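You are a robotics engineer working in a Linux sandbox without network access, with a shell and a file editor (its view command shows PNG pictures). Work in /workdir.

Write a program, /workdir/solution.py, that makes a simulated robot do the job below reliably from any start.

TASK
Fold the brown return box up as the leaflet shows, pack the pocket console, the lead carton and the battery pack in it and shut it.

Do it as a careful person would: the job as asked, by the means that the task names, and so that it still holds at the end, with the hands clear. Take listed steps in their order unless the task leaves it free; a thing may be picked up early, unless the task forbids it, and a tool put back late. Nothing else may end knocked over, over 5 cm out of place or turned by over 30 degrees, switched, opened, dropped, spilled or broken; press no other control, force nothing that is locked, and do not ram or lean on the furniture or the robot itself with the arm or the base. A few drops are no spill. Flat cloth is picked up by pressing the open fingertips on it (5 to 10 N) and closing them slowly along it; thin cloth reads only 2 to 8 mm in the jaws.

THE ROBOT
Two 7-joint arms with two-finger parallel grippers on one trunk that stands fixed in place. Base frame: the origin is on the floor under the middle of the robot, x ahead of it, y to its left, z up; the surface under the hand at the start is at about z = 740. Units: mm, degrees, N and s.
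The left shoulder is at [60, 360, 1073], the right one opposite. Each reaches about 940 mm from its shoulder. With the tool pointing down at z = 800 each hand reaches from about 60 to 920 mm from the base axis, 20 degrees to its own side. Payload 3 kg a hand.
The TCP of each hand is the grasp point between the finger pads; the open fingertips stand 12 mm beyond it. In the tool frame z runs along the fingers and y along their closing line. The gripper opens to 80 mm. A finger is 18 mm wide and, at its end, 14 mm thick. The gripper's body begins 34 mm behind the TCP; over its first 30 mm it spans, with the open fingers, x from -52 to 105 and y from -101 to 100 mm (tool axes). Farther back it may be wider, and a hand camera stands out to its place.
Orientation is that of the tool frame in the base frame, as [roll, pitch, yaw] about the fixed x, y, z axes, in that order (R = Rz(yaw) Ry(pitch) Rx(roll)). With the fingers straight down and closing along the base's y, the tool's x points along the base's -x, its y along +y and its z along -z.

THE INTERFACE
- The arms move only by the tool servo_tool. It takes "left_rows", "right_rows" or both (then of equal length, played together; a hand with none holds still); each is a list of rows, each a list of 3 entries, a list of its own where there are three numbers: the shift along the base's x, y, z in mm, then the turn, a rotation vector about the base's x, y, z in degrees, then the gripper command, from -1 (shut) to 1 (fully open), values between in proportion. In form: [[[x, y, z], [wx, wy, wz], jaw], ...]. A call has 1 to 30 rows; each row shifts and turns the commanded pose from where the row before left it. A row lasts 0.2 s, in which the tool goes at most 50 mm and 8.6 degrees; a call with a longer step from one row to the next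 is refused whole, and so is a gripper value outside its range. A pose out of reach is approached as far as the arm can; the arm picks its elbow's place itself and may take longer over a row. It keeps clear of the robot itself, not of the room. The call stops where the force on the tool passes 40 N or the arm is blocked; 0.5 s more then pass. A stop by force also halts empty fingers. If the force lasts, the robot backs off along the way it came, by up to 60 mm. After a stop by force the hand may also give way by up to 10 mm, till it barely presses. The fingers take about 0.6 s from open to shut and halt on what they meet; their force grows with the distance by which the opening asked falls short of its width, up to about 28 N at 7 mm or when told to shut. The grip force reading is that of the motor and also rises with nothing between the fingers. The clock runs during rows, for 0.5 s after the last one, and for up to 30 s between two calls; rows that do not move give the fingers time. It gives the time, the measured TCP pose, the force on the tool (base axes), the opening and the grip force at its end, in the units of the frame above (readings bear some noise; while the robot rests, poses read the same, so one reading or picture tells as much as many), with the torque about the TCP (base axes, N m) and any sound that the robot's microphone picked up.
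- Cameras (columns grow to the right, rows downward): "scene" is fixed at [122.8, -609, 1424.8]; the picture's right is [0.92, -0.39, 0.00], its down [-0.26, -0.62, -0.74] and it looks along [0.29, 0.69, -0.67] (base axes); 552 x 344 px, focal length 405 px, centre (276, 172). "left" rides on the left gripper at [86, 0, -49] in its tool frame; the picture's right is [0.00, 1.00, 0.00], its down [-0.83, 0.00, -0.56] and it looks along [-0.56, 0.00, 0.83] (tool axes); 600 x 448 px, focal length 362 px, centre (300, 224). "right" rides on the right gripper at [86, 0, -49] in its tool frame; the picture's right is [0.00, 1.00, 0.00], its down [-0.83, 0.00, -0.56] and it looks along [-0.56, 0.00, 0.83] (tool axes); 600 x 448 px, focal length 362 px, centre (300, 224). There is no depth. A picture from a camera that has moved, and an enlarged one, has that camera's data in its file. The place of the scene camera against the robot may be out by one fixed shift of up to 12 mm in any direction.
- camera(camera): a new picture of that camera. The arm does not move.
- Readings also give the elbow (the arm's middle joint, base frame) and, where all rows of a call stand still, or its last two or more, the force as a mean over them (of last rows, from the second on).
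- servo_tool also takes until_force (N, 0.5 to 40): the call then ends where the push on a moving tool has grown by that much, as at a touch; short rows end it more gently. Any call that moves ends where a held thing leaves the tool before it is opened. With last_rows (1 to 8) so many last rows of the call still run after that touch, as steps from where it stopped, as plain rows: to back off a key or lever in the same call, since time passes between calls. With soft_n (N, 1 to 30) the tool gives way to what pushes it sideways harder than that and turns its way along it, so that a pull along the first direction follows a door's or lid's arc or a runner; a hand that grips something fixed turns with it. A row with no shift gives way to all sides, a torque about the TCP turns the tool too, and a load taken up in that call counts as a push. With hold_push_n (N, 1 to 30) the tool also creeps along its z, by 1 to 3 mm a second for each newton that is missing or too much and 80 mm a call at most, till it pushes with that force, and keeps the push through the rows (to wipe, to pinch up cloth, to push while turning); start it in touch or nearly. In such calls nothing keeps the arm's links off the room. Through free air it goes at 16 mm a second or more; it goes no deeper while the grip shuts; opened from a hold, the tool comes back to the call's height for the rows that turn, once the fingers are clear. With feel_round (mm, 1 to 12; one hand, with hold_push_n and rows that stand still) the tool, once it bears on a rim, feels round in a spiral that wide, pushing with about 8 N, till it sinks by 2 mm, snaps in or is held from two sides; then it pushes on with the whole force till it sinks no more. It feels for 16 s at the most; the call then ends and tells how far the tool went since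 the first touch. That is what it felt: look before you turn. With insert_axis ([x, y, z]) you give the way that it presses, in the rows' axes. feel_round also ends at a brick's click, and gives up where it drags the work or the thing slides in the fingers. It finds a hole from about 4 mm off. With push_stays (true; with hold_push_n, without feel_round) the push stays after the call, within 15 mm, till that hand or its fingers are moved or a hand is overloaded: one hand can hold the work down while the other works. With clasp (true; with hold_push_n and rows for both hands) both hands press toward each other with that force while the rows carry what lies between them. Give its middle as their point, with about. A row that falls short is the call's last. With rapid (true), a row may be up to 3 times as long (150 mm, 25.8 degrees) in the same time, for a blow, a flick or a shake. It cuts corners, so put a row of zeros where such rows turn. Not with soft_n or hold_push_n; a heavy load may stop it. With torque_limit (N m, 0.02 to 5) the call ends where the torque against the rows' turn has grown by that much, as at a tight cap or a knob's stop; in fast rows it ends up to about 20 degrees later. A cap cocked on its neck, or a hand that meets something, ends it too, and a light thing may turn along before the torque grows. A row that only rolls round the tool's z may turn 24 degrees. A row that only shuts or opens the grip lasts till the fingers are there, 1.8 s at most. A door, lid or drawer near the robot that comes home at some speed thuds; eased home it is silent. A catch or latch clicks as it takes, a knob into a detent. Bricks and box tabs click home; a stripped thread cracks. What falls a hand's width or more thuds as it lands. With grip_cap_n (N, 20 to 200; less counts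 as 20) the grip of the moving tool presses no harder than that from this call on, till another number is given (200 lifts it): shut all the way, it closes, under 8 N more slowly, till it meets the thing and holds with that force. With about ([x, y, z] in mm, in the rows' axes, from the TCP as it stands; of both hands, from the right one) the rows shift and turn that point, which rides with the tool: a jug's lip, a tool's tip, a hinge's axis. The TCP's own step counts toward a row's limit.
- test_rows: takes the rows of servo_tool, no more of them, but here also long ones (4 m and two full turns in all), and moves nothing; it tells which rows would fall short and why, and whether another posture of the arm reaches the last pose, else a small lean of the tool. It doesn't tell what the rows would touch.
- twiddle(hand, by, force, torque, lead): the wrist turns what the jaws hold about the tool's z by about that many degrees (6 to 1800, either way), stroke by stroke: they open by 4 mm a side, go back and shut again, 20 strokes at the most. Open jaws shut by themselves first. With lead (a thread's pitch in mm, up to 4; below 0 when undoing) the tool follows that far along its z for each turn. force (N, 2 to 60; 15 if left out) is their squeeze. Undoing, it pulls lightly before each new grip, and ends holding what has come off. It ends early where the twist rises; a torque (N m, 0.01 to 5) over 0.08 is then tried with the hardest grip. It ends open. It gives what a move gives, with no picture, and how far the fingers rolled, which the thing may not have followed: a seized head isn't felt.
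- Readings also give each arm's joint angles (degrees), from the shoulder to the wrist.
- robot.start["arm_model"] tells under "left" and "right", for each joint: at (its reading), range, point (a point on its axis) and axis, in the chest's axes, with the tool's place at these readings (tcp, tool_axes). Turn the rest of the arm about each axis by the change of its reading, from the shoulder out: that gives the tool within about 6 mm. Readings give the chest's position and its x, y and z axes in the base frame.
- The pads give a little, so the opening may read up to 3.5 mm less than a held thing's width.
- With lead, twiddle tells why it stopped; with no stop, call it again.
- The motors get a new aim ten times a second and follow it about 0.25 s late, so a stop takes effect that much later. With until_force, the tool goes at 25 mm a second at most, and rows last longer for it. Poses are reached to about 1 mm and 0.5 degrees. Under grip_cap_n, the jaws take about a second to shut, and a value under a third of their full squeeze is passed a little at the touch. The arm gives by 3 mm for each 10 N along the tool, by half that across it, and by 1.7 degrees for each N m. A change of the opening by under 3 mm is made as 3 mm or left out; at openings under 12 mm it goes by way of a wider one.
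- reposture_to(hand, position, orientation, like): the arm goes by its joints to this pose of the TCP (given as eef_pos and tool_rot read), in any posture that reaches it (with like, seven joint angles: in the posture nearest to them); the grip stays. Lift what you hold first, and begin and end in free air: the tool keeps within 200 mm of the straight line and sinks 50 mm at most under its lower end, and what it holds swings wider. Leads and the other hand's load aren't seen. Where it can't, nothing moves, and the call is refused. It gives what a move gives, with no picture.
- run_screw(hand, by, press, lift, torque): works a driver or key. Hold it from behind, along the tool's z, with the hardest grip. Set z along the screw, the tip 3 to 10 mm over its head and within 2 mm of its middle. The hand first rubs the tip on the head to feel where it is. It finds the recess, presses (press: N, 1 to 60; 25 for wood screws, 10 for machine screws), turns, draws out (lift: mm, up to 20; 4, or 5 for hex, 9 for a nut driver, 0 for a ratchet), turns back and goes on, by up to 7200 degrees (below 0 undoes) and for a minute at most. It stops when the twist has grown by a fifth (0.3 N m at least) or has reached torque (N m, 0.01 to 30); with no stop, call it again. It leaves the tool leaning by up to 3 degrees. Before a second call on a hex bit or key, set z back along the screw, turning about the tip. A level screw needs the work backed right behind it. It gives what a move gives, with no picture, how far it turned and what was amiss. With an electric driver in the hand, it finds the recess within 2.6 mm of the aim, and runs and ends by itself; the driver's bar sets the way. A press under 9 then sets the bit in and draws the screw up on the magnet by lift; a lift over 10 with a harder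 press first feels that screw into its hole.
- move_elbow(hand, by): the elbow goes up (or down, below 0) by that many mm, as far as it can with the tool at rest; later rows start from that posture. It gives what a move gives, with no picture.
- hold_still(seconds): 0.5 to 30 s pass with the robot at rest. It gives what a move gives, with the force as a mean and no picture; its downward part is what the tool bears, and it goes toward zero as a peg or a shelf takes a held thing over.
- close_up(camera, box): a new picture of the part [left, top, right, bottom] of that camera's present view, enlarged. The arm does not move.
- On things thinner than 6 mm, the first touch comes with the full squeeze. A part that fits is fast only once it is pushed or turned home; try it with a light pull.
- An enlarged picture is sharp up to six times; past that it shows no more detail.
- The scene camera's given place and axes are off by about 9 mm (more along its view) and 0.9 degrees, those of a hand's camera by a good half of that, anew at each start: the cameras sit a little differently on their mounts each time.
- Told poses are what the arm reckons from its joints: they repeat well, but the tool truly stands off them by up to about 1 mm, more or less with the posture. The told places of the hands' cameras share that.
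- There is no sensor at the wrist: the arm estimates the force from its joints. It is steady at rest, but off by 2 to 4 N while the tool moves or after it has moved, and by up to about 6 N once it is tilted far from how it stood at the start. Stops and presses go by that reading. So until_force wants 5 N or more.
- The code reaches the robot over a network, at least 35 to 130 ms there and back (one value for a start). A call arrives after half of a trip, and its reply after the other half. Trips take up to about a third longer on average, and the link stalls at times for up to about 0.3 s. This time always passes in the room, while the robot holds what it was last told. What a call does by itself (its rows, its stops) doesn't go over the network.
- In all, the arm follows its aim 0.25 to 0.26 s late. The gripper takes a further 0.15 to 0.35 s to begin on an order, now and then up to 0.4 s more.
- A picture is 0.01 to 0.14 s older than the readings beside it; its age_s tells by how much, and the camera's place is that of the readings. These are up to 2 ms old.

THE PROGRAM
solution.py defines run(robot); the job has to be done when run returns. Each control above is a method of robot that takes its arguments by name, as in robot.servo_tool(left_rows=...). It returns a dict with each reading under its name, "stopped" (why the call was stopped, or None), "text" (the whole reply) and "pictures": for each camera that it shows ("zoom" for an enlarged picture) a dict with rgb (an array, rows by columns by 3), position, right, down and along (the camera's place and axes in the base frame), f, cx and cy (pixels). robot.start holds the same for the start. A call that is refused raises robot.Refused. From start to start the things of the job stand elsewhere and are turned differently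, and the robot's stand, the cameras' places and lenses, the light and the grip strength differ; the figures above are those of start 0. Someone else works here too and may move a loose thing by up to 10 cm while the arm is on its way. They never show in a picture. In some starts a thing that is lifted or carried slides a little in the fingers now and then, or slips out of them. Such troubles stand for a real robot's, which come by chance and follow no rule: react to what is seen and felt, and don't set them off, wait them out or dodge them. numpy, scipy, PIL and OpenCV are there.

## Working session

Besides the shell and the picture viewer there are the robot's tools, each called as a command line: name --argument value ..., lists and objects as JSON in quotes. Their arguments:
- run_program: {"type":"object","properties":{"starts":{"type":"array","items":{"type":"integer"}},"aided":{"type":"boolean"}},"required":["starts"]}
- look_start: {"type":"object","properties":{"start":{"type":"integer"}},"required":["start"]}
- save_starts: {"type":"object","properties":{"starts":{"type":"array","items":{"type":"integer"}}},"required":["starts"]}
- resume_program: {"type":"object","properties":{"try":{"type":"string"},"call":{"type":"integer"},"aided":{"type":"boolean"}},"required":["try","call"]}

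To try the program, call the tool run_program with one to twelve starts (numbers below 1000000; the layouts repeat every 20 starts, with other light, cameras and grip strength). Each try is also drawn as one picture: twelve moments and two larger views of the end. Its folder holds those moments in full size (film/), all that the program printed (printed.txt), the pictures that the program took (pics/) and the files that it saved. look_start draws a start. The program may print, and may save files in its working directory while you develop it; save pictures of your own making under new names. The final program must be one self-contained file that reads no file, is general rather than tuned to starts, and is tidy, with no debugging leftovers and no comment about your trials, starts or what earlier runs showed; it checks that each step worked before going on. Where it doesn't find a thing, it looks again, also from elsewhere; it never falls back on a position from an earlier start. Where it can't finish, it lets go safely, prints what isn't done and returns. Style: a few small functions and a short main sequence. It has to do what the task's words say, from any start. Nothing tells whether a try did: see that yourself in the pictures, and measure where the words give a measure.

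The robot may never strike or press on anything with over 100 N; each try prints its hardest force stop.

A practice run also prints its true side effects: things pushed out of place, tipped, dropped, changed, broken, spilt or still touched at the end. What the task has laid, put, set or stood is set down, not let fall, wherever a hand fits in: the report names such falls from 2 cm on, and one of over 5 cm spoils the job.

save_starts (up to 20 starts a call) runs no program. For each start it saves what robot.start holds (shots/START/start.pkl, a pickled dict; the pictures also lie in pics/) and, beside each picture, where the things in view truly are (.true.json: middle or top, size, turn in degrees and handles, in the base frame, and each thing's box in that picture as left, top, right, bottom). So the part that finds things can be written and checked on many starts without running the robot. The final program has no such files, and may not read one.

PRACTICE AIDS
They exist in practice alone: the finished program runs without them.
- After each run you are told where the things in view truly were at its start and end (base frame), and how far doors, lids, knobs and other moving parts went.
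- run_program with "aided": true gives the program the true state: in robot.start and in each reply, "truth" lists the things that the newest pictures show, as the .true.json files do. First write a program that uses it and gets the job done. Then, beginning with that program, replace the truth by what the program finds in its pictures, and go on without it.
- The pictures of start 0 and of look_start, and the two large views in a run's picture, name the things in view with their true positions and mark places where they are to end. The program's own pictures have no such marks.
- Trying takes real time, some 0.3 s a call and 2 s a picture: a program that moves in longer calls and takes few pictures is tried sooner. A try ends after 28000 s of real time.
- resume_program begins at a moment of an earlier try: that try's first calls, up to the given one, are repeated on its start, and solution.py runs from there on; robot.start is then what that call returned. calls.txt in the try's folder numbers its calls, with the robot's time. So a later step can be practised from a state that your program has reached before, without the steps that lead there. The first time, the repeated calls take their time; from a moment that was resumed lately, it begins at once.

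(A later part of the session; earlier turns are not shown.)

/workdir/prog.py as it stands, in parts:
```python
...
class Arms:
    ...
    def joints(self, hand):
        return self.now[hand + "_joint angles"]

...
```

run_program --starts '[89,84,90,34,37,33,87,28]' --aided true

```text
start 89: the program ran to its end; ended at 962 s after 462 calls; force stops 0; side effects: none; picture: runs/143_start89/film.png
truly, at the start (base frame, mm): brown return box middle [435.0, 158.0, 741.0], turned 14.0 degrees; pocket console middle [562.0, -93.0, 757.0], turned 165.0 degrees; brown return box inside top [435.0, 160.0, 743.0], turned 14.0 degrees; lead carton middle [534.0, -179.0, 758.0], turned 158.0 degrees; battery pack middle [508.0, -260.0, 756.0], turned 168.0 degrees; brown return box right side middle [554.0, 188.0, 741.0], turned to -0.0 degrees (shut 90.0, open 0.0); brown return box right front ear middle [579.0, 89.0, 741.0], turned to -0.0 degrees (shut 90.0, open 0.0); brown return box right back ear middle [529.0, 287.0, 741.0], turned to 0.0 degrees (shut 90.0, open 0.0); order board middle [537.0, -170.0, 744.0], turned 162.0 degrees; box leaflet middle [866.0, 178.0, 873.0], turned -86.0 degrees; brown return box front wall middle [461.0, 59.0, 741.0], turned to -0.0 degrees (shut 90.0, open 0.0); brown return box back wall middle [410.0, 258.0, 741.0], turned to -0.0 degrees (shut 90.0, open 0.0); brown return box right lid wing middle [494.0, 382.0, 741.0], turned to 0.0 degrees (shut 90.0, open 0.0); brown return box wall top middle [468.0, 31.0, 741.0], turned to -0.0 degrees (shut 90.0, open 0.0); brown return box inner wall middle [475.0, 4.0, 741.0], turned to 0.0 degrees (shut 90.0, open 0.0); red power lead middle [627.0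, -474.0, 743.0]
truly, at the end (base frame, mm): brown return box middle [490.0, 118.0, 741.0], turned 6.0 degrees; brown return box inside top [490.0, 119.0, 743.0], turned 6.0 degrees; brown return box wall top middle [498.0, 44.0, 792.0], turned to 92.3 degrees (shut 90.0, open 0.0); brown return box lid middle [490.0, 125.0, 791.0], turned to 93.8 degrees (shut 90.0, open 0.0); order board middle [537.0, -170.0, 744.0], turned 162.0 degrees; brown return box front wall middle [498.0, 41.0, 767.0], turned to 89.4 degrees (shut 90.0, open 0.0); brown return box inner wall middle [497.0, 48.0, 767.0], turned to 86.9 degrees (shut 90.0, open 0.0); brown return box lid flap middle [497.0, 53.0, 768.0], turned to 85.9 degrees (shut 90.0, open 0.0); brown return box back wall middle [483.0, 195.0, 767.0], turned to 87.6 degrees (shut 90.0, open 0.0); brown return box left lid wing middle [398.0, 113.0, 771.0], turned to 90.5 degrees (shut 90.0, open 0.0); brown return box right lid wing middle [582.0, 131.0, 771.0], turned to 89.3 degrees (shut 90.0, open 0.0); brown return box left side middle [394.0, 108.0, 767.0], turned to 89.5 degrees (shut 90.0, open 0.0); brown return box right side middle [586.0, 127.0, 767.0], turned to 89.5 degrees (shut 90.0, open 0.0); yellow cloth middle [799.0, -263.0, 766.0], its own corners [[800.0, -281.0, 741.0], [791.0, -158.0, 741.0], [777.0, -343.0, 755.0], [820.0, -377.0, 741.0]], 20% lying open; box leaflet middle [866.0, 178.0, 873.0], turned -86.0 degrees
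truly, parts that move: brown return box right side turns from 90 (shut) to 0 (open) degrees: -0 at the start, -0 to 154 on the way, 89.5 at the end; brown return box right front ear turns from 90 (shut) to 0 (open) degrees: -0 at the start, -56.2 to 144.7 on the way, 89.6 at the end; brown return box right back ear turns from 90 (shut) to 0 (open) degrees: 0 at the start, -55.1 to 145.3 on the way, 89.4 at the end; brown return box front wall turns from 90 (shut) to 0 (open) degrees: -0 at the start, -0.1 to 90.5 on the way, 89.4 at the end; brown return box back wall turns from 90 (shut) to 0 (open) degrees: -0 at the start, -1.7 to 90.5 on the way, 87.6 at the end; brown return box right lid wing turns from 90 (shut) to 0 (open) degrees: 0 at the start, 0 to 158 on the way, 89.3 at the end; brown return box wall top turns from 90 (shut) to 0 (open) degrees: -0 at the start, -0.1 to 93.1 on the way, 92.3 at the end; brown return box inner wall turns from 90 (shut) to 0 (open) degrees: 0 at the start, 0 to 109.4 on the way, 86.9 at the end

start 84: the program ran to its end; ended at 954 s after 454 calls; force stops 0; side effects: none; picture: runs/143_start84/film.png
truly, at the start (base frame, mm): brown return box middle [469.0, 257.0, 741.0], turned -19.0 degrees; pocket console middle [434.0, -202.0, 757.0], turned -15.0 degrees; brown return box inside top [469.0, 259.0, 743.0], turned -19.0 degrees; lead carton middle [462.0, -116.0, 758.0], turned -22.0 degrees; battery pack middle [489.0, -35.0, 756.0], turned -12.0 degrees; brown return box back wall middle [502.0, 354.0, 741.0], turned to -0.0 degrees (shut 90.0, open 0.0); brown return box left side middle [353.0, 297.0, 741.0], turned to 0.0 degrees (shut 90.0, open 0.0); brown return box left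 back ear middle [387.0, 393.0, 741.0], turned to 0.0 degrees (shut 90.0, open 0.0); brown return box front wall middle [435.0, 160.0, 741.0], turned to -0.0 degrees (shut 90.0, open 0.0); brown return box right side middle [584.0, 217.0, 741.0], turned to 0.0 degrees (shut 90.0, open 0.0); brown return box right back ear middle [617.0, 313.0, 741.0], turned to 0.0 degrees (shut 90.0, open 0.0); brown return box wall top middle [426.0, 133.0, 741.0], turned to -0.0 degrees (shut 90.0, open 0.0); brown return box lid middle [534.0, 445.0, 741.0], turned to 0.0 degrees (shut 90.0, open 0.0); brown return box left front ear middle [320.0, 200.0, 741.0], turned to -0.0 degrees (shut 90.0, open 0.0); brown return box left lid wing middle [430.0, 485.0, 741.0], turned to 0.0 degrees (shut 90.0, open 0.0); brown return box inner wall middle [416.0, 106.0, 741.0], turned to -0.0 degrees (shut 90.0, open 0.0)
truly, at the end (base frame, mm): brown return box middle [463.0, 143.0, 741.0], turned 6.0 degrees; brown return box inside top [463.0, 145.0, 743.0], turned 6.0 degrees; brown return box wall top middle [470.0, 70.0, 793.0], turned to 86.4 degrees (shut 90.0, open 0.0); order board middle [459.0, -126.0, 744.0], turned -18.0 degrees; brown return box lid middle [462.0, 151.0, 791.0], turned to 93.8 degrees (shut 90.0, open 0.0); brown return box front wall middle [471.0, 67.0, 767.0], turned to 89.4 degrees (shut 90.0, open 0.0); brown return box inner wall middle [470.0, 74.0, 768.0], turned to 92.8 degrees (shut 90.0, open 0.0); brown return box lid flap middle [469.0, 79.0, 768.0], turned to 86.0 degrees (shut 90.0, open 0.0); brown return box back wall middle [455.0, 221.0, 767.0], turned to 87.6 degrees (shut 90.0, open 0.0); brown return box left lid wing middle [371.0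, 138.0, 771.0], turned to 91.9 degrees (shut 90.0, open 0.0); brown return box right lid wing middle [554.0, 157.0, 771.0], turned to 88.9 degrees (shut 90.0, open 0.0); brown return box left side middle [366.0, 133.0, 767.0], turned to 89.5 degrees (shut 90.0, open 0.0); brown return box right side middle [559.0, 154.0, 767.0], turned to 89.5 degrees (shut 90.0, open 0.0); yellow cloth middle [749.0, -214.0, 766.0], its own corners [[750.0, -232.0, 741.0], [741.0, -108.0, 741.0], [727.0, -293.0, 755.0], [770.0, -327.0, 741.0]], 20% lying open; box leaflet middle [790.0, 293.0, 873.0], turned -87.0 degrees; red power lead middle [576.0, -424.0, 743.0]
truly, parts that move: brown return box back wall turns from 90 (shut) to 0 (open) degrees: -0 at the start, -2 to 90.5 on the way, 87.6 at the end; brown return box left side turns from 90 (shut) to 0 (open) degrees: 0 at the start, 0 to 146.5 on the way, 89.5 at the end; brown return box left back ear turns from 90 (shut) to 0 (open) degrees: 0 at the start, -24.1 to 145.4 on the way, 89.6 at the end; brown return box front wall turns from 90 (shut) to 0 (open) degrees: -0 at the start, -0 to 90.6 on the way, 89.4 at the end; brown return box right side turns from 90 (shut) to 0 (open) degrees: 0 at the start, 0 to 154.4 on the way, 89.5 at the end; brown return box right back ear turns from 90 (shut) to 0 (open) degrees: 0 at the start, -55.4 to 143.8 on the way, 89.6 at the end; brown return box wall top turns from 90 (shut) to 0 (open) degrees: -0 at the start, -0.1 to 91.8 on the way, 86.4 at the end; brown return box lid turns from 90 (shut) to 0 (open) degrees: 0 at the start, -0.5 to 93.8 on the way, 93.8 at the end

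start 90: the program ran to its end; ended at 966 s after 449 calls; force stops 0; side effects: none; picture: runs/143_start90/film.png
truly, at the start (base frame, mm): brown return box middle [516.0, 75.0, 741.0], turned -23.0 degrees; pocket console middle [592.0, -257.0, 757.0], turned 128.0 degrees; brown return box inside top [517.0, 77.0, 743.0], turned -23.0 degrees; lead carton middle [518.0, -309.0, 758.0], turned 121.0 degrees; battery pack middle [448.0, -357.0, 756.0], turned 131.0 degrees; brown return box right side middle [629.0, 27.0, 741.0], turned to 0.0 degrees (shut 90.0, open 0.0); brown return box right back ear middle [668.0, 121.0, 741.0], turned to 0.0 degrees (shut 90.0, open 0.0); box leaflet middle [887.0, 43.0, 873.0], turned -91.0 degrees; order board middle [526.0, -303.0, 744.0], turned 125.0 degrees; brown return box right front ear middle [589.0, -67.0, 741.0], turned to -0.0 degrees (shut 90.0, open 0.0); brown return box back wall middle [556.0, 169.0, 741.0], turned to -0.0 degrees (shut 90.0, open 0.0); brown return box front wall middle [476.0, -19.0, 741.0], turned to -0.0 degrees (shut 90.0, open 0.0); brown return box right lid wing middle [698.0, 218.0, 741.0], turned to 0.0 degrees (shut 90.0, open 0.0); brown return box wall top middle [465.0, -46.0, 741.0], turned to -0.0 degrees (shut 90.0, open 0.0); brown return box inner wall middle [454.0, -72.0, 741.0], turned to -0.0 degrees (shut 90.0, open 0.0); brown return box lid middle [594.0, 259.0, 741.0], turned to 0.0 degrees (shut 90.0, open 0.0)
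truly, at the end (base frame, mm): brown return box middle [528.0, 73.0, 741.0], turned 6.0 degrees; brown return box inside top [528.0, 75.0, 743.0], turned 6.0 degrees; brown return box wall top middle [535.0, 0.0, 793.0], turned to 89.2 degrees (shut 90.0, open 0.0); brown return box lid middle [527.0, 80.0, 790.0], turned to 94.1 degrees (shut 90.0, open 0.0); brown return box front wall middle [536.0, -3.0, 767.0], turned to 89.4 degrees (shut 90.0, open 0.0); brown return box inner wall middle [535.0, 4.0, 768.0], turned to 90.0 degrees (shut 90.0, open 0.0); brown return box lid flap middle [534.0, 8.0, 767.0], turned to 85.6 degrees (shut 90.0, open 0.0); brown return box back wall middle [520.0, 150.0, 767.0], turned to 87.6 degrees (shut 90.0, open 0.0); brown return box left lid wing middle [436.0, 68.0, 771.0], turned to 90.7 degrees (shut 90.0, open 0.0); brown return box right lid wing middle [619.0, 87.0, 771.0], turned to 89.5 degrees (shut 90.0, open 0.0); brown return box left side middle [432.0, 63.0, 767.0], turned to 89.5 degrees (shut 90.0, open 0.0); brown return box right side middle [624.0, 83.0, 767.0], turned to 89.5 degrees (shut 90.0, open 0.0); order board middle [526.0, -303.0, 744.0], turned 125.0 degrees; box leaflet middle [887.0, 43.0, 873.0], turned -91.0 degrees; yellow cloth middle [799.0, -413.0, 766.0], its own corners [[800.0, -431.0, 741.0], [791.0, -308.0, 741.0], [777.0, -493.0, 755.0], [820.0, -527.0, 741.0]], 20% lying open
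truly, parts that move: brown return box right side turns from 90 (shut) to 0 (open) degrees: 0 at the start, 0 to 153.2 on the way, 89.5 at the end; brown return box right back ear turns from 90 (shut) to 0 (open) degrees: 0 at the start, -53.4 to 145.7 on the way, 89.5 at the end; brown return box right front ear turns from 90 (shut) to 0 (open) degrees: -0 at the start, -53.5 to 145.2 on the way, 89.6 at the end; brown return box back wall turns from 90 (shut) to 0 (open) degrees: -0 at the start, -1.7 to 90.5 on the way, 87.6 at the end; brown return box front wall turns from 90 (shut) to 0 (open) degrees: -0 at the start, -0.1 to 90.5 on the way, 89.4 at the end; brown return box right lid wing turns from 90 (shut) to 0 (open) degrees: 0 at the start, 0 to 158.5 on the way, 89.5 at the end; brown return box wall top turns from 90 (shut) to 0 (open) degrees: -0 at the start, -0.1 to 92.7 on the way, 89.2 at the end; brown return box inner wall turns from 90 (shut) to 0 (open) degrees: -0 at the start, -0 to 109.4 on the way, 90 at the end

start 34: the program ran to its end; ended at 973 s after 468 calls; force stops 1, the hardest at 58 N; side effects: none; picture: runs/143_start34/film.png
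truly, at the start (base frame, mm): brown return box middle [445.0, 69.0, 741.0], turned 27.0 degrees; pocket console middle [549.0, -270.0, 757.0], turned -177.0 degrees; brown return box inside top [444.0, 71.0, 743.0], turned 27.0 degrees; lead carton middle [549.0, -360.0, 758.0], turned 176.0 degrees; battery pack middle [549.0, -445.0, 756.0], turned -174.0 degrees; order board middle [549.0, -350.0, 744.0], turned -180.0 degrees; brown return box right side middle [554.0, 124.0, 741.0], turned to 0.0 degrees (shut 90.0, open 0.0); brown return box front wall middle [491.0, -22.0, 741.0], turned to -0.0 degrees (shut 90.0, open 0.0); brown return box back wall middle [399.0, 161.0, 741.0], turned to -0.0 degrees (shut 90.0, open 0.0); brown return box wall top middle [504.0, -48.0, 741.0], turned to -0.0 degrees (shut 90.0, open 0.0); brown return box right front ear middle [600.0, 32.0, 741.0], turned to -0.0 degrees (shut 90.0, open 0.0); yellow cloth middle [749.0, -413.0, 766.0], its own corners [[750.0, -431.0, 741.0], [741.0, -308.0, 741.0], [727.0, -493.0, 755.0], [770.0, -527.0, 741.0]], 20% lying open; brown return box right back ear middle [508.0, 215.0, 741.0], turned to 0.0 degrees (shut 90.0, open 0.0); box leaflet middle [731.0, 131.0, 873.0], turned -87.0 degrees; brown return box inner wall middle [517.0, -73.0, 741.0], turned to -0.0 degrees (shut 90.0, open 0.0); brown return box left side middle [336.0, 14.0, 741.0], turned to 0.0 degrees (shut 90.0, open 0.0)
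truly, at the end (base frame, mm): brown return box middle [430.0, -17.0, 741.0], turned 5.0 degrees; brown return box inside top [430.0, -16.0, 743.0], turned 5.0 degrees; brown return box wall top middle [436.0, -90.0, 793.0], turned to 87.3 degrees (shut 90.0, open 0.0); brown return box lid middle [429.0, -10.0, 791.0], turned to 93.9 degrees (shut 90.0, open 0.0); brown return box front wall middle [437.0, -94.0, 767.0], turned to 89.4 degrees (shut 90.0, open 0.0); brown return box inner wall middle [436.0, -87.0, 768.0], turned to 91.9 degrees (shut 90.0, open 0.0); brown return box lid flap middle [436.0, -82.0, 768.0], turned to 85.9 degrees (shut 90.0, open 0.0); brown return box back wall middle [423.0, 60.0, 767.0], turned to 87.6 degrees (shut 90.0, open 0.0); brown return box left lid wing middle [338.0, -21.0, 771.0], turned to 90.8 degrees (shut 90.0, open 0.0); brown return box right lid wing middle [521.0, -5.0, 771.0], turned to 89.8 degrees (shut 90.0, open 0.0); brown return box left side middle [334.0, -26.0, 767.0], turned to 89.5 degrees (shut 90.0, open 0.0); brown return box right side middle [526.0, -9.0, 767.0], turned to 89.5 degrees (shut 90.0, open 0.0); order board middle [549.0, -349.0, 744.0], turned -180.0 degrees; box leaflet middle [731.0, 131.0, 873.0], turned -87.0 degrees; yellow cloth middle [749.0, -413.0, 766.0], its own corners [[750.0, -431.0, 741.0], [741.0, -308.0, 741.0], [727.0, -493.0, 755.0], [770.0, -527.0, 741.0]], 20% lying open
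truly, parts that move: brown return box right side turns from 90 (shut) to 0 (open) degrees: 0 at the start, 0 to 154 on the way, 89.5 at the end; brown return box front wall turns from 90 (shut) to 0 (open) degrees: -0 at the start, -0.3 to 90.5 on the way, 89.4 at the end; brown return box back wall turns from 90 (shut) to 0 (open) degrees: -0 at the start, -1.6 to 90.5 on the way, 87.6 at the end; brown return box wall top turns from 90 (shut) to 0 (open) degrees: -0 at the start, -0.2 to 90.9 on the way, 87.3 at the end; brown return box right front ear turns from 90 (shut) to 0 (open) degrees: -0 at the start, -56.4 to 144.5 on the way, 89.6 at the end; brown return box right back ear turns from 90 (shut) to 0 (open) degrees: 0 at the start, -55.3 to 145.7 on the way, 89.6 at the end; brown return box inner wall turns from 90 (shut) to 0 (open) degrees: -0 at the start, -0 to 109.8 on the way, 91.9 at the end; brown return box left side turns from 90 (shut) to 0 (open) degrees: 0 at the start, 0 to 148.1 on the way, 89.5 at the end

start 37: the program ran to its end; ended at 971 s after 455 calls; force stops 0; side effects: none; picture: runs/143_start37/film.png
truly, at the start (base frame, mm): brown return box middle [473.0, 99.0, 741.0], turned 9.0 degrees; pocket console middle [501.0, -320.0, 757.0], turned 56.0 degrees; brown return box inside top [473.0, 100.0, 743.0], turned 9.0 degrees; lead carton middle [430.0, -266.0, 758.0], turned 49.0 degrees; battery pack middle [362.0, -215.0, 756.0], turned 59.0 degrees; order board middle [438.0, -272.0, 744.0], turned 53.0 degrees; brown return box right side middle [594.0, 117.0, 741.0], turned to 0.0 degrees (shut 90.0, open 0.0); box leaflet middle [750.0, 180.0, 873.0], turned -73.0 degrees; brown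 return box front wall middle [488.0, -2.0, 741.0], turned to -0.0 degrees (shut 90.0, open 0.0); brown return box right front ear middle [609.0, 16.0, 741.0], turned to -0.0 degrees (shut 90.0, open 0.0); brown return box back wall middle [457.0, 200.0, 741.0], turned to -0.0 degrees (shut 90.0, open 0.0); brown return box right back ear middle [578.0, 218.0, 741.0], turned to 0.0 degrees (shut 90.0, open 0.0); brown return box wall top middle [492.0, -31.0, 741.0], turned to -0.0 degrees (shut 90.0, open 0.0); red power lead middle [577.0, -574.0, 743.0]; brown return box inner wall middle [497.0, -59.0, 741.0], turned to -0.0 degrees (shut 90.0, open 0.0); brown return box left side middle [352.0, 80.0, 741.0], turned to 0.0 degrees (shut 90.0, open 0.0)
truly, at the end (base frame, mm): brown return box middle [389.0, 8.0, 741.0], turned 6.0 degrees; brown return box wall top middle [397.0, -65.0, 793.0], turned to 89.0 degrees (shut 90.0, open 0.0); brown return box lid middle [389.0, 15.0, 791.0], turned to 93.6 degrees (shut 90.0, open 0.0); order board middle [437.0, -272.0, 744.0], turned 53.0 degrees; brown return box front wall middle [397.0, -68.0, 767.0], turned to 89.4 degrees (shut 90.0, open 0.0); brown return box inner wall middle [396.0, -61.0, 768.0], turned to 90.2 degrees (shut 90.0, open 0.0); brown return box lid flap middle [396.0, -57.0, 768.0], turned to 86.1 degrees (shut 90.0, open 0.0); brown return box back wall middle [381.0, 85.0, 767.0], turned to 87.6 degrees (shut 90.0, open 0.0); brown return box left lid wing middle [298.0, 3.0, 771.0], turned to 90.8 degrees (shut 90.0, open 0.0); brown return box left side middle [293.0, -2.0, 767.0], turned to 89.5 degrees (shut 90.0, open 0.0); brown return box right side middle [485.0, 18.0, 767.0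], turned to 89.5 degrees (shut 90.0, open 0.0); box leaflet middle [750.0, 180.0, 873.0], turned -73.0 degrees
truly, parts that move: brown return box right side turns from 90 (shut) to 0 (open) degrees: 0 at the start, 0 to 154.4 on the way, 89.5 at the end; brown return box front wall turns from 90 (shut) to 0 (open) degrees: -0 at the start, -0.4 to 90.5 on the way, 89.4 at the end; brown return box right front ear turns from 90 (shut) to 0 (open) degrees: -0 at the start, -57.9 to 144.9 on the way, 89.6 at the end; brown return box back wall turns from 90 (shut) to 0 (open) degrees: -0 at the start, -1.6 to 90.5 on the way, 87.6 at the end; brown return box right back ear turns from 90 (shut) to 0 (open) degrees: 0 at the start, -55 to 145.1 on the way, 89.5 at the end; brown return box wall top turns from 90 (shut) to 0 (open) degrees: -0 at the start, -0.2 to 92.8 on the way, 89 at the end; brown return box inner wall turns from 90 (shut) to 0 (open) degrees: -0 at the start, -0 to 109 on the way, 90.2 at the end; brown return box left side turns from 90 (shut) to 0 (open) degrees: 0 at the start, 0 to 148.2 on the way, 89.5 at the end

start 33: the program ran to its end; ended at 968 s after 454 calls; force stops 0; side effects: none; picture: runs/143_start33/film.png
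truly, at the start (base frame, mm): brown return box middle [461.0, 250.0, 741.0], turned 5.0 degrees; pocket console middle [452.0, -111.0, 757.0], turned -144.0 degrees; brown return box inside top [460.0, 252.0, 743.0], turned 5.0 degrees; lead carton middle [501.0, -187.0, 758.0], turned -151.0 degrees; battery pack middle [547.0, -258.0, 756.0], turned -141.0 degrees; brown return box back wall middle [452.0, 352.0, 741.0], turned to -0.0 degrees (shut 90.0, open 0.0); yellow cloth middle [749.0, -263.0, 766.0], its own corners [[750.0, -281.0, 741.0], [741.0, -158.0, 741.0], [727.0, -343.0, 755.0], [770.0, -377.0, 741.0]], 20% lying open; brown return box right side middle [582.0, 260.0, 741.0], turned to 0.0 degrees (shut 90.0, open 0.0); brown return box front wall middle [469.0, 148.0, 741.0], turned to -0.0 degrees (shut 90.0, open 0.0); order board middle [496.0, -179.0, 744.0], turned -147.0 degrees; brown return box left side middle [339.0, 240.0, 741.0], turned to 0.0 degrees (shut 90.0, open 0.0); brown return box right back ear middle [574.0, 362.0, 741.0], turned to 0.0 degrees (shut 90.0, open 0.0); brown return box wall top middle [472.0, 119.0, 741.0], turned to -0.0 degrees (shut 90.0, open 0.0); brown return box right front ear middle [591.0, 158.0, 741.0], turned to -0.0 degrees (shut 90.0, open 0.0); brown return box left back ear middle [330.0, 341.0, 741.0], turned to 0.0 degrees (shut 90.0, open 0.0); brown return box inner wall middle [474.0, 91.0, 741.0], turned to -0.0 degrees (shut 90.0, open 0.0)
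truly, at the end (base frame, mm): brown return box middle [463.0, 146.0, 741.0], turned 7.0 degrees; brown return box inside top [463.0, 147.0, 743.0], turned 7.0 degrees; brown return box wall top middle [471.0, 73.0, 792.0], turned to 94.8 degrees (shut 90.0, open 0.0); brown return box lid middle [462.0, 153.0, 790.0], turned to 94.5 degrees (shut 90.0, open 0.0); brown return box front wall middle [472.0, 69.0, 767.0], turned to 89.5 degrees (shut 90.0, open 0.0); brown return box inner wall middle [471.0, 76.0, 767.0], turned to 84.4 degrees (shut 90.0, open 0.0); order board middle [496.0, -179.0, 744.0], turned -147.0 degrees; brown return box lid flap middle [470.0, 81.0, 766.0], turned to 85.2 degrees (shut 90.0, open 0.0); brown return box back wall middle [454.0, 223.0, 767.0], turned to 87.7 degrees (shut 90.0, open 0.0); brown return box left lid wing middle [371.0, 140.0, 770.0], turned to 90.2 degrees (shut 90.0, open 0.0); brown return box right lid wing middle [554.0, 161.0, 770.0], turned to 89.4 degrees (shut 90.0, open 0.0); brown return box left side middle [367.0, 135.0, 767.0], turned to 89.8 degrees (shut 90.0, open 0.0); brown return box right side middle [559.0, 157.0, 767.0], turned to 89.8 degrees (shut 90.0, open 0.0); yellow cloth middle [749.0, -263.0, 766.0], its own corners [[750.0, -281.0, 741.0], [741.0, -158.0, 741.0], [727.0, -343.0, 755.0], [770.0, -377.0, 741.0]], 20% lying open; box leaflet middle [842.0, 175.0, 873.0], turned -80.0 degrees
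truly, parts that move: brown return box back wall turns from 90 (shut) to 0 (open) degrees: -0 at the start, -2.1 to 90.5 on the way, 87.7 at the end; brown return box right side turns from 90 (shut) to 0 (open) degrees: 0 at the start, 0 to 153.7 on the way, 89.8 at the end; brown return box front wall turns from 90 (shut) to 0 (open) degrees: -0 at the start, -0.1 to 90.5 on the way, 89.5 at the end; brown return box left side turns from 90 (shut) to 0 (open) degrees: 0 at the start, 0 to 147.1 on the way, 89.8 at the end; brown return box right back ear turns from 90 (shut) to 0 (open) degrees: 0 at the start, -54.8 to 145.4 on the way, 89.5 at the end; brown return box wall top turns from 90 (shut) to 0 (open) degrees: -0 at the start, -0.1 to 94.8 on the way, 94.8 at the end; brown return box right front ear turns from 90 (shut) to 0 (open) degrees: -0 at the start, -55.1 to 145 on the way, 89.6 at the end; brown return box left back ear turns from 90 (shut) to 0 (open) degrees: 0 at the start, -25.8 to 145.4 on the way, 89.5 at the end

start 87: the program ran to its end; ended at 994 s after 489 calls; force stops 2, the hardest at 40 N; side effects: none; picture: runs/143_start87/film.png
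truly, at the start (base frame, mm): brown return box middle [567.0, 226.0, 741.0], turned 12.0 degrees; pocket console middle [650.0, -214.0, 757.0], turned 83.0 degrees; brown return box inside top [566.0, 228.0, 743.0], turned 12.0 degrees; lead carton middle [561.0, -198.0, 758.0], turned 76.0 degrees; battery pack middle [478.0, -183.0, 756.0], turned 86.0 degrees; brown return box right side middle [686.0, 251.0, 741.0], turned to 0.0 degrees (shut 90.0, open 0.0); brown return box right front ear middle [707.0, 150.0, 741.0], turned to -0.0 degrees (shut 90.0, open 0.0); brown return box right back ear middle [666.0, 350.0, 741.0], turned to 0.0 degrees (shut 90.0, open 0.0); order board middle [571.0, -200.0, 744.0], turned 80.0 degrees; brown return box front wall middle [587.0, 126.0, 741.0], turned to -0.0 degrees (shut 90.0, open 0.0); brown return box back wall middle [546.0, 326.0, 741.0], turned to -0.0 degrees (shut 90.0, open 0.0); brown return box wall top middle [593.0, 98.0, 741.0], turned to -0.0 degrees (shut 90.0, open 0.0); brown return box inner wall middle [599.0, 70.0, 741.0], turned to -0.0 degrees (shut 90.0, open 0.0); brown return box left side middle [447.0, 202.0, 741.0], turned to 0.0 degrees (shut 90.0, open 0.0); brown return box right lid wing middle [635.0, 447.0, 741.0], turned to 0.0 degrees (shut 90.0, open 0.0); brown return box lid middle [527.0, 421.0, 741.0], turned to 0.0 degrees (shut 90.0, open 0.0)
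truly, at the end (base frame, mm): brown return box middle [523.0, 118.0, 741.0], turned 6.0 degrees; brown return box wall top middle [530.0, 45.0, 793.0], turned to 89.6 degrees (shut 90.0, open 0.0); brown return box lid middle [522.0, 125.0, 791.0], turned to 93.7 degrees (shut 90.0, open 0.0); brown return box front wall middle [530.0, 42.0, 767.0], turned to 89.4 degrees (shut 90.0, open 0.0); brown return box inner wall middle [530.0, 49.0, 767.0], turned to 89.6 degrees (shut 90.0, open 0.0); order board middle [571.0, -200.0, 744.0], turned 80.0 degrees; brown return box lid flap middle [529.0, 54.0, 768.0], turned to 86.0 degrees (shut 90.0, open 0.0); brown return box back wall middle [515.0, 196.0, 767.0], turned to 87.6 degrees (shut 90.0, open 0.0); brown return box left lid wing middle [431.0, 114.0, 771.0], turned to 92.0 degrees (shut 90.0, open 0.0); brown return box right lid wing middle [614.0, 132.0, 771.0], turned to 89.2 degrees (shut 90.0, open 0.0); brown return box left side middle [426.0, 109.0, 767.0], turned to 89.5 degrees (shut 90.0, open 0.0); brown return box right side middle [619.0, 128.0, 767.0], turned to 89.5 degrees (shut 90.0, open 0.0)
truly, parts that move: brown return box right side turns from 90 (shut) to 0 (open) degrees: 0 at the start, 0 to 154.1 on the way, 89.5 at the end; brown return box right front ear turns from 90 (shut) to 0 (open) degrees: -0 at the start, -56.5 to 144 on the way, 89.6 at the end; brown return box right back ear turns from 90 (shut) to 0 (open) degrees: 0 at the start, -55.4 to 145 on the way, 89.5 at the end; brown return box front wall turns from 90 (shut) to 0 (open) degrees: -0 at the start, -0.1 to 90.6 on the way, 89.4 at the end; brown return box back wall turns from 90 (shut) to 0 (open)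 degrees: -0 at the start, -1.7 to 90.5 on the way, 87.6 at the end; brown return box wall top turns from 90 (shut) to 0 (open) degrees: -0 at the start, -0.1 to 92.8 on the way, 89.6 at the end; brown return box inner wall turns from 90 (shut) to 0 (open) degrees: -0 at the start, -0 to 109.2 on the way, 89.6 at the end; brown return box left side turns from 90 (shut) to 0 (open) degrees: 0 at the start, 0 to 146.4 on the way, 89.5 at the end

start 28: the program ran to its end; ended at 1009 s after 483 calls; force stops 0; side effects: none; picture: runs/143_start28/film.png
truly, at the start (base frame, mm): brown return box middle [416.0, 185.0, 741.0], turned 17.0 degrees; pocket console middle [580.0, -197.0, 757.0], turned 12.0 degrees; brown return box inside top [415.0, 186.0, 743.0], turned 17.0 degrees; lead carton middle [565.0, -109.0, 758.0], turned 5.0 degrees; battery pack middle [551.0, -25.0, 756.0], turned 15.0 degrees; order board middle [567.0, -119.0, 744.0], turned 9.0 degrees; yellow cloth middle [749.0, -213.0, 766.0], its own corners [[750.0, -231.0, 741.0], [741.0, -108.0, 741.0], [727.0, -293.0, 755.0], [770.0, -327.0, 741.0]], 20% lying open; red power lead middle [577.0, -424.0, 743.0]; red power plug middle [690.0, -400.0, 746.0], turned -90.0 degrees; brown return box right side middle [533.0, 220.0, 741.0], turned to 0.0 degrees (shut 90.0, open 0.0); brown return box right back ear middle [503.0, 318.0, 741.0], turned to 0.0 degrees (shut 90.0, open 0.0); red power plug middle [690.0, -448.0, 746.0], turned -90.0 degrees; brown return box right front ear middle [562.0, 122.0, 741.0], turned to -0.0 degrees (shut 90.0, open 0.0); box leaflet middle [840.0, 252.0, 873.0], turned -76.0 degrees; brown return box inner wall middle [462.0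, 32.0, 741.0], turned to -0.0 degrees (shut 90.0, open 0.0); brown return box back wall middle [386.0, 283.0, 741.0], turned to -0.0 degrees (shut 90.0, open 0.0)
truly, at the end (base frame, mm): brown return box middle [463.0, 147.0, 741.0], turned 7.0 degrees; brown return box inside top [462.0, 148.0, 743.0], turned 7.0 degrees; brown return box wall top middle [471.0, 74.0, 793.0], turned to 86.7 degrees (shut 90.0, open 0.0); brown return box lid middle [462.0, 154.0, 790.0], turned to 94.2 degrees (shut 90.0, open 0.0); brown return box front wall middle [472.0, 70.0, 767.0], turned to 89.4 degrees (shut 90.0, open 0.0); brown return box inner wall middle [471.0, 77.0, 768.0], turned to 92.5 degrees (shut 90.0, open 0.0); order board middle [567.0, -119.0, 744.0], turned 9.0 degrees; brown return box lid flap middle [470.0, 82.0, 767.0], turned to 85.5 degrees (shut 90.0, open 0.0); brown return box back wall middle [454.0, 224.0, 767.0], turned to 87.6 degrees (shut 90.0, open 0.0); brown return box left lid wing middle [372.0, 141.0, 771.0], turned to 92.6 degrees (shut 90.0, open 0.0); brown return box left side middle [367.0, 135.0, 767.0], turned to 89.6 degrees (shut 90.0, open 0.0); brown return box right side middle [559.0, 158.0, 767.0], turned to 89.6 degrees (shut 90.0, open 0.0); yellow cloth middle [749.0, -213.0, 766.0], its own corners [[750.0, -231.0, 741.0], [741.0, -108.0, 741.0], [727.0, -293.0, 755.0], [770.0, -327.0, 741.0]], 20% lying open; red power lead middle [577.0, -424.0, 743.0]; box leaflet middle [840.0, 252.0, 873.0], turned -76.0 degrees
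truly, parts that move: brown return box right side turns from 90 (shut) to 0 (open) degrees: 0 at the start, 0 to 154.2 on the way, 89.6 at the end; brown return box right back ear turns from 90 (shut) to 0 (open) degrees: 0 at the start, -54.7 to 145.3 on the way, 89.6 at the end; brown return box right front ear turns from 90 (shut) to 0 (open) degrees: -0 at the start, -56.9 to 144.4 on the way, 89.6 at the end; brown return box inner wall turns from 90 (shut) to 0 (open) degrees: -0 at the start, -0 to 110.1 on the way, 92.5 at the end; brown return box back wall turns from 90 (shut) to 0 (open) degrees: -0 at the start, -1.7 to 90.5 on the way, 87.6 at the end; brown return box front wall turns from 90 (shut) to 0 (open) degrees: -0 at the start, -0 to 90.6 on the way, 89.4 at the end; brown return box wall top turns from 90 (shut) to 0 (open) degrees: -0 at the start, -0.1 to 92.7 on the way, 86.7 at the end; brown return box left side turns from 90 (shut) to 0 (open) degrees: 0 at the start, 0 to 147.4 on the way, 89.6 at the end
```

```bash
cd /workdir && cp prog.py solution.py && ./lb 8 200 14
```

```text
#### 143_start28 0 23 40 119 167 227 236 260 369 391 453 483 
 #419 MOVED d carton (17,-58,0)
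 #421 MOVED d carton (8,-28,0)
#483 back=88 lid=94(105) flap=86
#### 143_start33 0 21 38 115 162 229 241 266 347 370 424 454 
#454 top=95(88) inner=84(92) back=88 lid=94(109) flap=85
#### 143_start34 0 19 49 128 181 243 253 277 360 382 437 468 
 #191 r:JOLT58 <pry_strip:863/catch_edge:720>
#468 back=88 lid=94(108) flap=86
#### 143_start37 0 19 28 106 156 219 230 255 338 362 422 455 
#455 back=88 lid=94(121) flap=86
#### 143_start84 0 19 28 105 156 219 229 254 341 366 424 454 
#454 back=88 lid=94(90) flap=86
#### 143_start87 0 20 41 122 181 245 255 279 366 399 460 489 
 #170 right SHORT (row 1: the arm can't take that pose from this posture; short by 0.0 mm and 3.0 degrees) <fold_ear:829>
PRINT Looking again: the right hand fell short
 #208 l:JOLT40 <roll_strip:884>
 #213 l:JOLT40 <roll_strip:890>
 #384 right SHORT (row 10: joint 5, 6 at its end (1 is at the shoulder); short by 1.0 mm and 3.0 degrees) <raise_lid:1030/look:537>
PRINT Looking again: the right hand fell short
 #388 right SHORT (row 1: joint 5, 6 at its end (1 is at the shoulder); short by 7.0 mm and 0.0 degrees) <raise_lid:1030/look:536/let_go:1268/rise:298>
 #389 right SHORT (row 1: joint 5, 6 at its end (1 is at the shoulder); short by 7.0 mm and 0.0 degrees) <raise_lid:1030/look:536/let_go:1268/rise:298>
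 #390 right SHORT (row 1: joint 5, 6 at its end (1 is at the shoulder); short by 6.0 mm and 1.0 degrees) <raise_lid:1030/look:536/let_go:1268/rise:298>
#489 back=88 lid=94(107) flap=86
#### 143_start89 0 21 37 114 163 228 238 261 345 369 429 462 
#462 top=92(88) inner=87(92) back=88 lid=94(110) flap=86
#### 143_start90 0 22 30 105 155 218 227 251 338 360 416 449 
#449 top=89 inner=90 back=88 lid=94(108) flap=86
```

```bash
cd /workdir && ls -d runs/1[0-4]*/log.txt | wc -l; grep -H "JOLT" runs/1[0-4]*/log.txt | sed -E 's#runs/([^/]*)/log.txt: *#\1 #' | awk '{j=$3; sub(/.*JOLT/,"",j); if (j+0>=44) print}' | cut -c1-150; grep -h JOLT runs/1[0-4]*/log.txt | wc -l; sed -n 712,724p prog.py; python3 - <<'E'
import json
for l in open('/workdir/runs/143_start34/joints.txt'):
    n,name,w,L,R,EL,ER=json.loads(l)
    if 186<=n<=195: print(n,name[:5],w[-44:],R)
E
grep -v "^==" runs/143_start34/log.txt | head -20
```

```text
90
100_start12 #549 l:JOLT57 <shut:1140/swing_lid_over:1102>
100_start12 #559 r:JOLT46 <shut:1141/tuck_flap:1112>
100_start12 #560 r:JOLT46 <shut:1141/tuck_flap:1112>
100_start12 #589 l:JOLT45 <shut:1140/swing_lid_over:1102>
100_start12 #590 l:JOLT72 <shut:1140/swing_lid_over:1102>
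100_start12 #600 r:JOLT44 <shut:1141/tuck_flap:1112>
100_start12 #601 r:JOLT46 <shut:1141/tuck_flap:1112>
100_start12 #602 r:JOLT44 <shut:1141/tuck_flap:1112>
113_start25 #174 l:JOLT45 <roll_strip:846>
116_start74 #525 r:JOLT74 <shut:1173/swing_lid_over:1125/pin:662>
116_start74 #538 r:JOLT58 <shut:1173/swing_lid_over:1125/pin:662>
130_start72 #240 r:JOLT44 <seat_tabs:908/hover:894>
143_start34 #191 r:JOLT58 <pry_strip:863/catch_edge:720>
35
def catch_edge(arms, finger, sink):
    """Pushes a fingertip along the table against a flat panel's edge; gives how far it had to aim."""
    hand, length = finger.hand, finger.length
    arms.travel(height=80, **{hand: finger.pose(length + 8, 15)})
    touch_down(arms, finger, .5 - sink)
    arms.go(hand, finger.pose(length + 4, .5 - sink), mm=2)
    idle = arms.force(hand) @ finger.out
    for inset in range(5, 14, 2):
        arms.go(hand, finger.pose(length - inset, -sink), mm=3)
        if arms.force(hand) @ finger.out - idle > 7:
            break
    return inset

186 servo <pry_strip:863/catch_edge:715> [14.0, 12.3, 9.5, 168.3, -10.1, 3.3, 37.2]
187 servo <pry_strip:863/catch_edge:715> [11.2, 12.7, 12.0, 168.1, -9.4, 3.2, 35.5]
188 servo pry_strip:863/catch_edge:716/touch_down:708> [14.2, 15.4, 8.7, 167.4, -10.4, 1.1, 36.3]
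189 servo pry_strip:863/catch_edge:716/touch_down:709> [15.8, 16.6, 7.3, 167.0, -10.4, 0.2, 36.5]
190 servo <pry_strip:863/catch_edge:717> [16.3, 16.7, 7.5, 166.7, -10.2, 0.4, 36.9]
191 servo <pry_strip:863/catch_edge:720> [17.0, 16.8, 7.2, 166.4, -10.1, 0.6, 37.3]
192 servo <pry_strip:863/catch_edge:720> [18.2, 16.7, 7.0, 166.5, -9.4, 0.7, 38.4]
193 servo <pry_strip:864> [9.5, 4.4, 25.1, 165.7, 2.8, 13.3, 35.4]
194 hold_ <pry_strip:866/wait:315> [9.5, 4.4, 25.1, 165.7, 2.7, 13.3, 35.4]
195 servo <pry_strip:867> [4.9, 2.4, 23.7, 170.3, 6.5, 10.7, 25.7]
#19 (445,69,27) 
#33 (408,-7,4) 
#41 (387,-16,-3) 
#49 
#72 ns=30
#93 ns=19 fs=18
#110 fs=91
#128 ns=87
#132 
#156 
#160 
#181 
 #191 r:JOLT58 <pry_strip:863/catch_edge:720>
#200 ns=85(89) top=32(21) inner=4(13)
#243 ns=89 front=89 top=91 inner=88(92)
#253 (427,-9,4) 
#277 top=85 inner=94 back=2 flap=58
#299 
#323 fw=35
#344 back=5 fw=94
```

```bash
cd /workdir && cmp prog.py solution.py && cp prog.py tmp/final_144.py && grep -n -E "open\(|truth|import |workdir" solution.py
```

```text
9:from collections import namedtuple
10:from contextlib import contextmanager, suppress
12:import cv2
13:import numpy as np
14:from scipy import ndimage, optimize
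15:from scipy.spatial.transform import Rotation
```

run_program --starts '[91,92,93,94,95,96,97,98,99,100]'

```text
start 91: the program ran to its end; ended at 982 s after 472 calls; force stops 0; side effects: none; picture: runs/144_start91/film.png
truly, at the start (base frame, mm): brown return box middle [543.0, 211.0, 741.0], turned 24.0 degrees; pocket console middle [570.0, -139.0, 757.0], turned -114.0 degrees; brown return box inside top [542.0, 213.0, 743.0], turned 24.0 degrees; lead carton middle [650.0, -180.0, 758.0], turned -121.0 degrees; battery pack middle [725.0, -219.0, 756.0], turned -111.0 degrees; order board middle [641.0, -175.0, 744.0], turned -117.0 degrees; brown return box back wall middle [502.0, 305.0, 741.0], turned to -0.0 degrees (shut 90.0, open 0.0); brown return box left side middle [431.0, 162.0, 741.0], turned to 0.0 degrees (shut 90.0, open 0.0); brown return box right side middle [655.0, 260.0, 741.0], turned to -0.0 degrees (shut 90.0, open 0.0); brown return box left back ear middle [391.0, 256.0, 741.0], turned to 0.0 degrees (shut 90.0, open 0.0); brown return box front wall middle [584.0, 118.0, 741.0], turned to -0.0 degrees (shut 90.0, open 0.0); brown return box inner wall middle [607.0, 65.0, 741.0], turned to -0.0 degrees (shut 90.0, open 0.0); brown return box right back ear middle [614.0, 354.0, 741.0], turned to 0.0 degrees (shut 90.0, open 0.0); brown return box lid middle [463.0, 394.0, 741.0], turned to -0.0 degrees (shut 90.0, open 0.0); brown return box wall top middle [596.0, 91.0, 741.0], turned to -0.0 degrees (shut 90.0, open 0.0); brown return box left front ear middle [472.0, 69.0, 741.0], turned to -0.0 degrees (shut 90.0, open 0.0)
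truly, at the end (base frame, mm): brown return box middle [532.0, 105.0, 741.0], turned 5.0 degrees; brown return box inside top [532.0, 107.0, 743.0], turned 5.0 degrees; brown return box wall top middle [539.0, 32.0, 793.0], turned to 86.9 degrees (shut 90.0, open 0.0); brown return box lid middle [531.0, 112.0, 790.0], turned to 94.1 degrees (shut 90.0, open 0.0); brown return box front wall middle [539.0, 29.0, 767.0], turned to 89.4 degrees (shut 90.0, open 0.0); brown return box inner wall middle [538.0, 36.0, 768.0], turned to 92.2 degrees (shut 90.0, open 0.0); brown return box lid flap middle [538.0, 40.0, 767.0], turned to 85.7 degrees (shut 90.0, open 0.0); order board middle [641.0, -175.0, 744.0], turned -117.0 degrees; brown return box back wall middle [524.0, 183.0, 767.0], turned to 87.6 degrees (shut 90.0, open 0.0); brown return box left lid wing middle [441.0, 101.0, 771.0], turned to 92.6 degrees (shut 90.0, open 0.0); brown return box right lid wing middle [623.0, 118.0, 771.0], turned to 89.5 degrees (shut 90.0, open 0.0); brown return box left side middle [435.0, 96.0, 767.0], turned to 89.5 degrees (shut 90.0, open 0.0); brown return box right side middle [628.0, 114.0, 767.0], turned to 89.5 degrees (shut 90.0, open 0.0); yellow cloth middle [899.0, -264.0, 766.0], its own corners [[900.0, -282.0, 741.0], [891.0, -158.0, 741.0], [877.0, -343.0, 755.0], [920.0, -377.0, 741.0]], 20% lying open; box leaflet middle [934.0, 110.0, 873.0], turned -92.0 degrees
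truly, parts that move: brown return box back wall turns from 90 (shut) to 0 (open) degrees: -0 at the start, -1.6 to 90.5 on the way, 87.6 at the end; brown return box left side turns from 90 (shut) to 0 (open) degrees: 0 at the start, 0 to 147 on the way, 89.5 at the end; brown return box right side turns from 90 (shut) to 0 (open) degrees: -0 at the start, -0 to 153.8 on the way, 89.5 at the end; brown return box left back ear turns from 90 (shut) to 0 (open) degrees: 0 at the start, -25.5 to 145.2 on the way, 89.5 at the end; brown return box front wall turns from 90 (shut) to 0 (open) degrees: -0 at the start, -0.1 to 90.6 on the way, 89.4 at the end; brown return box inner wall turns from 90 (shut) to 0 (open) degrees: -0 at the start, -0 to 109.9 on the way, 92.2 at the end; brown return box right back ear turns from 90 (shut) to 0 (open) degrees: 0 at the start, -54.7 to 145.1 on the way, 89.6 at the end; brown return box lid turns from 90 (shut) to 0 (open) degrees: -0 at the start, -0.5 to 94.1 on the way, 94.1 at the end
The box is folded, packed and shut.

start 92: the program ran to its end; ended at 1066 s after 508 calls; force stops 2, the hardest at 46 N; side effects: none; picture: runs/144_start92/film.png
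truly, at the start (base frame, mm): brown return box middle [489.0, 133.0, 741.0], turned 21.0 degrees; pocket console middle [513.0, -263.0, 757.0], turned 64.0 degrees; brown return box inside top [489.0, 135.0, 743.0], turned 21.0 degrees; lead carton middle [435.0, -219.0, 758.0], turned 57.0 degrees; battery pack middle [361.0, -177.0, 756.0], turned 67.0 degrees; yellow cloth middle [749.0, -313.0, 766.0], its own corners [[750.0, -331.0, 741.0], [741.0, -208.0, 741.0], [727.0, -393.0, 755.0], [770.0, -427.0, 741.0]], 20% lying open; order board middle [444.0, -224.0, 744.0], turned 61.0 degrees; red power plug middle [690.0, -500.0, 746.0], turned -90.0 degrees; red power lead middle [577.0, -524.0, 743.0]; brown return box front wall middle [526.0, 38.0, 741.0], turned to -0.0 degrees (shut 90.0, open 0.0); brown return box right side middle [603.0, 177.0, 741.0], turned to 0.0 degrees (shut 90.0, open 0.0); brown return box back wall middle [453.0, 229.0, 741.0], turned to -0.0 degrees (shut 90.0, open 0.0); brown return box wall top middle [536.0, 11.0, 741.0], turned to -0.0 degrees (shut 90.0, open 0.0); brown return box right front ear middle [640.0, 81.0, 741.0], turned to -0.0 degrees (shut 90.0, open 0.0); brown return box left side middle [375.0, 90.0, 741.0], turned to 0.0 degrees (shut 90.0, open 0.0); red power plug middle [690.0, -548.0, 746.0], turned -90.0 degrees
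truly, at the end (base frame, mm): brown return box middle [482.0, 131.0, 741.0], turned 6.0 degrees; brown return box inside top [482.0, 133.0, 743.0], turned 6.0 degrees; brown return box wall top middle [489.0, 58.0, 793.0], turned to 89.0 degrees (shut 90.0, open 0.0); brown return box lid middle [481.0, 138.0, 790.0], turned to 94.0 degrees (shut 90.0, open 0.0); brown return box front wall middle [489.0, 55.0, 767.0], turned to 89.4 degrees (shut 90.0, open 0.0); brown return box inner wall middle [489.0, 62.0, 768.0], turned to 90.2 degrees (shut 90.0, open 0.0); brown return box lid flap middle [488.0, 66.0, 767.0], turned to 85.8 degrees (shut 90.0, open 0.0); brown return box back wall middle [474.0, 208.0, 767.0], turned to 87.6 degrees (shut 90.0, open 0.0); brown return box left lid wing middle [390.0, 126.0, 771.0], turned to 89.7 degrees (shut 90.0, open 0.0); order board middle [444.0, -224.0, 744.0], turned 61.0 degrees; brown return box right lid wing middle [573.0, 145.0, 771.0], turned to 89.4 degrees (shut 90.0, open 0.0); brown return box left side middle [386.0, 122.0, 767.0], turned to 89.5 degrees (shut 90.0, open 0.0); brown return box right side middle [578.0, 141.0, 767.0], turned to 89.5 degrees (shut 90.0, open 0.0); box leaflet middle [798.0, 67.0, 873.0], turned -110.0 degrees; yellow cloth middle [749.0, -313.0, 766.0], its own corners [[750.0, -331.0, 741.0], [741.0, -208.0, 741.0], [727.0, -393.0, 755.0], [770.0, -427.0, 741.0]], 20% lying open
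truly, parts that move: brown return box front wall turns from 90 (shut) to 0 (open) degrees: -0 at the start, -0.1 to 90.6 on the way, 89.4 at the end; brown return box right side turns from 90 (shut) to 0 (open) degrees: 0 at the start, 0 to 154.2 on the way, 89.5 at the end; brown return box back wall turns from 90 (shut) to 0 (open) degrees: -0 at the start, -1.8 to 90.5 on the way, 87.6 at the end; brown return box wall top turns from 90 (shut) to 0 (open) degrees: -0 at the start, -0.1 to 92.2 on the way, 89 at the end; brown return box right front ear turns from 90 (shut) to 0 (open) degrees: -0 at the start, -57 to 144.3 on the way, 89.6 at the end; brown return box left side turns from 90 (shut) to 0 (open) degrees: 0 at the start, 0 to 146.5 on the way, 89.5 at the end; brown return box left back ear turns from 90 (shut) to 0 (open) degrees: 0 at the start, -24.2 to 144.4 on the way, 89.6 at the end; brown return box lid turns from 90 (shut) to 0 (open) degrees: 0 at the start, -0.5 to 94 on the way, 94 at the end
The box is folded, packed and shut.

start 93: the program ran to its end; ended at 970 s after 475 calls; force stops 1, the hardest at 52 N; side effects: none; picture: runs/144_start93/film.png
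truly, at the start (base frame, mm): brown return box middle [461.0, 250.0, 741.0], turned 5.0 degrees; pocket console middle [452.0, -112.0, 757.0], turned -144.0 degrees; brown return box inside top [461.0, 252.0, 743.0], turned 5.0 degrees; lead carton middle [501.0, -187.0, 758.0], turned -151.0 degrees; battery pack middle [547.0, -258.0, 756.0], turned -141.0 degrees; yellow cloth middle [749.0, -264.0, 766.0], its own corners [[750.0, -282.0, 741.0], [741.0, -158.0, 741.0], [727.0, -343.0, 755.0], [770.0, -377.0, 741.0]], 20% lying open; order board middle [495.0, -179.0, 744.0], turned -147.0 degrees; brown return box front wall middle [469.0, 148.0, 741.0], turned to -0.0 degrees (shut 90.0, open 0.0); brown return box wall top middle [472.0, 119.0, 741.0], turned to -0.0 degrees (shut 90.0, open 0.0); brown return box right side middle [582.0, 260.0, 741.0], turned to 0.0 degrees (shut 90.0, open 0.0); brown return box left side middle [339.0, 240.0, 741.0], turned to 0.0 degrees (shut 90.0, open 0.0); brown return box inner wall middle [474.0, 91.0, 741.0], turned to -0.0 degrees (shut 90.0, open 0.0); brown return box back wall middle [452.0, 352.0, 741.0], turned to -0.0 degrees (shut 90.0, open 0.0); brown return box right front ear middle [591.0, 158.0, 741.0], turned to -0.0 degrees (shut 90.0, open 0.0); brown return box left front ear middle [348.0, 138.0, 741.0], turned to -0.0 degrees (shut 90.0, open 0.0); brown return box right back ear middle [574.0, 362.0, 741.0], turned to 0.0 degrees (shut 90.0, open 0.0)
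truly, at the end (base frame, mm): brown return box middle [480.0, 140.0, 741.0], turned 5.0 degrees; brown return box inside top [480.0, 141.0, 743.0], turned 5.0 degrees; brown return box wall top middle [487.0, 66.0, 793.0], turned to 89.4 degrees (shut 90.0, open 0.0); brown return box lid middle [479.0, 147.0, 790.0], turned to 94.4 degrees (shut 90.0, open 0.0); brown return box front wall middle [487.0, 63.0, 767.0], turned to 89.4 degrees (shut 90.0, open 0.0); order board middle [495.0, -179.0, 744.0], turned -147.0 degrees; brown return box inner wall middle [486.0, 70.0, 767.0], turned to 89.8 degrees (shut 90.0, open 0.0); brown return box lid flap middle [486.0, 75.0, 766.0], turned to 85.3 degrees (shut 90.0, open 0.0); brown return box back wall middle [473.0, 217.0, 767.0], turned to 87.7 degrees (shut 90.0, open 0.0); brown return box left lid wing middle [388.0, 136.0, 770.0], turned to 90.2 degrees (shut 90.0, open 0.0); brown return box right lid wing middle [571.0, 152.0, 770.0], turned to 89.7 degrees (shut 90.0, open 0.0); brown return box left side middle [384.0, 131.0, 767.0], turned to 89.6 degrees (shut 90.0, open 0.0); brown return box right side middle [576.0, 148.0, 767.0], turned to 89.6 degrees (shut 90.0, open 0.0); yellow cloth middle [749.0, -264.0, 766.0], its own corners [[750.0, -282.0, 741.0], [741.0, -158.0, 741.0], [727.0, -343.0, 755.0], [770.0, -377.0, 741.0]], 20% lying open; box leaflet middle [842.0, 174.0, 873.0], turned -80.0 degrees
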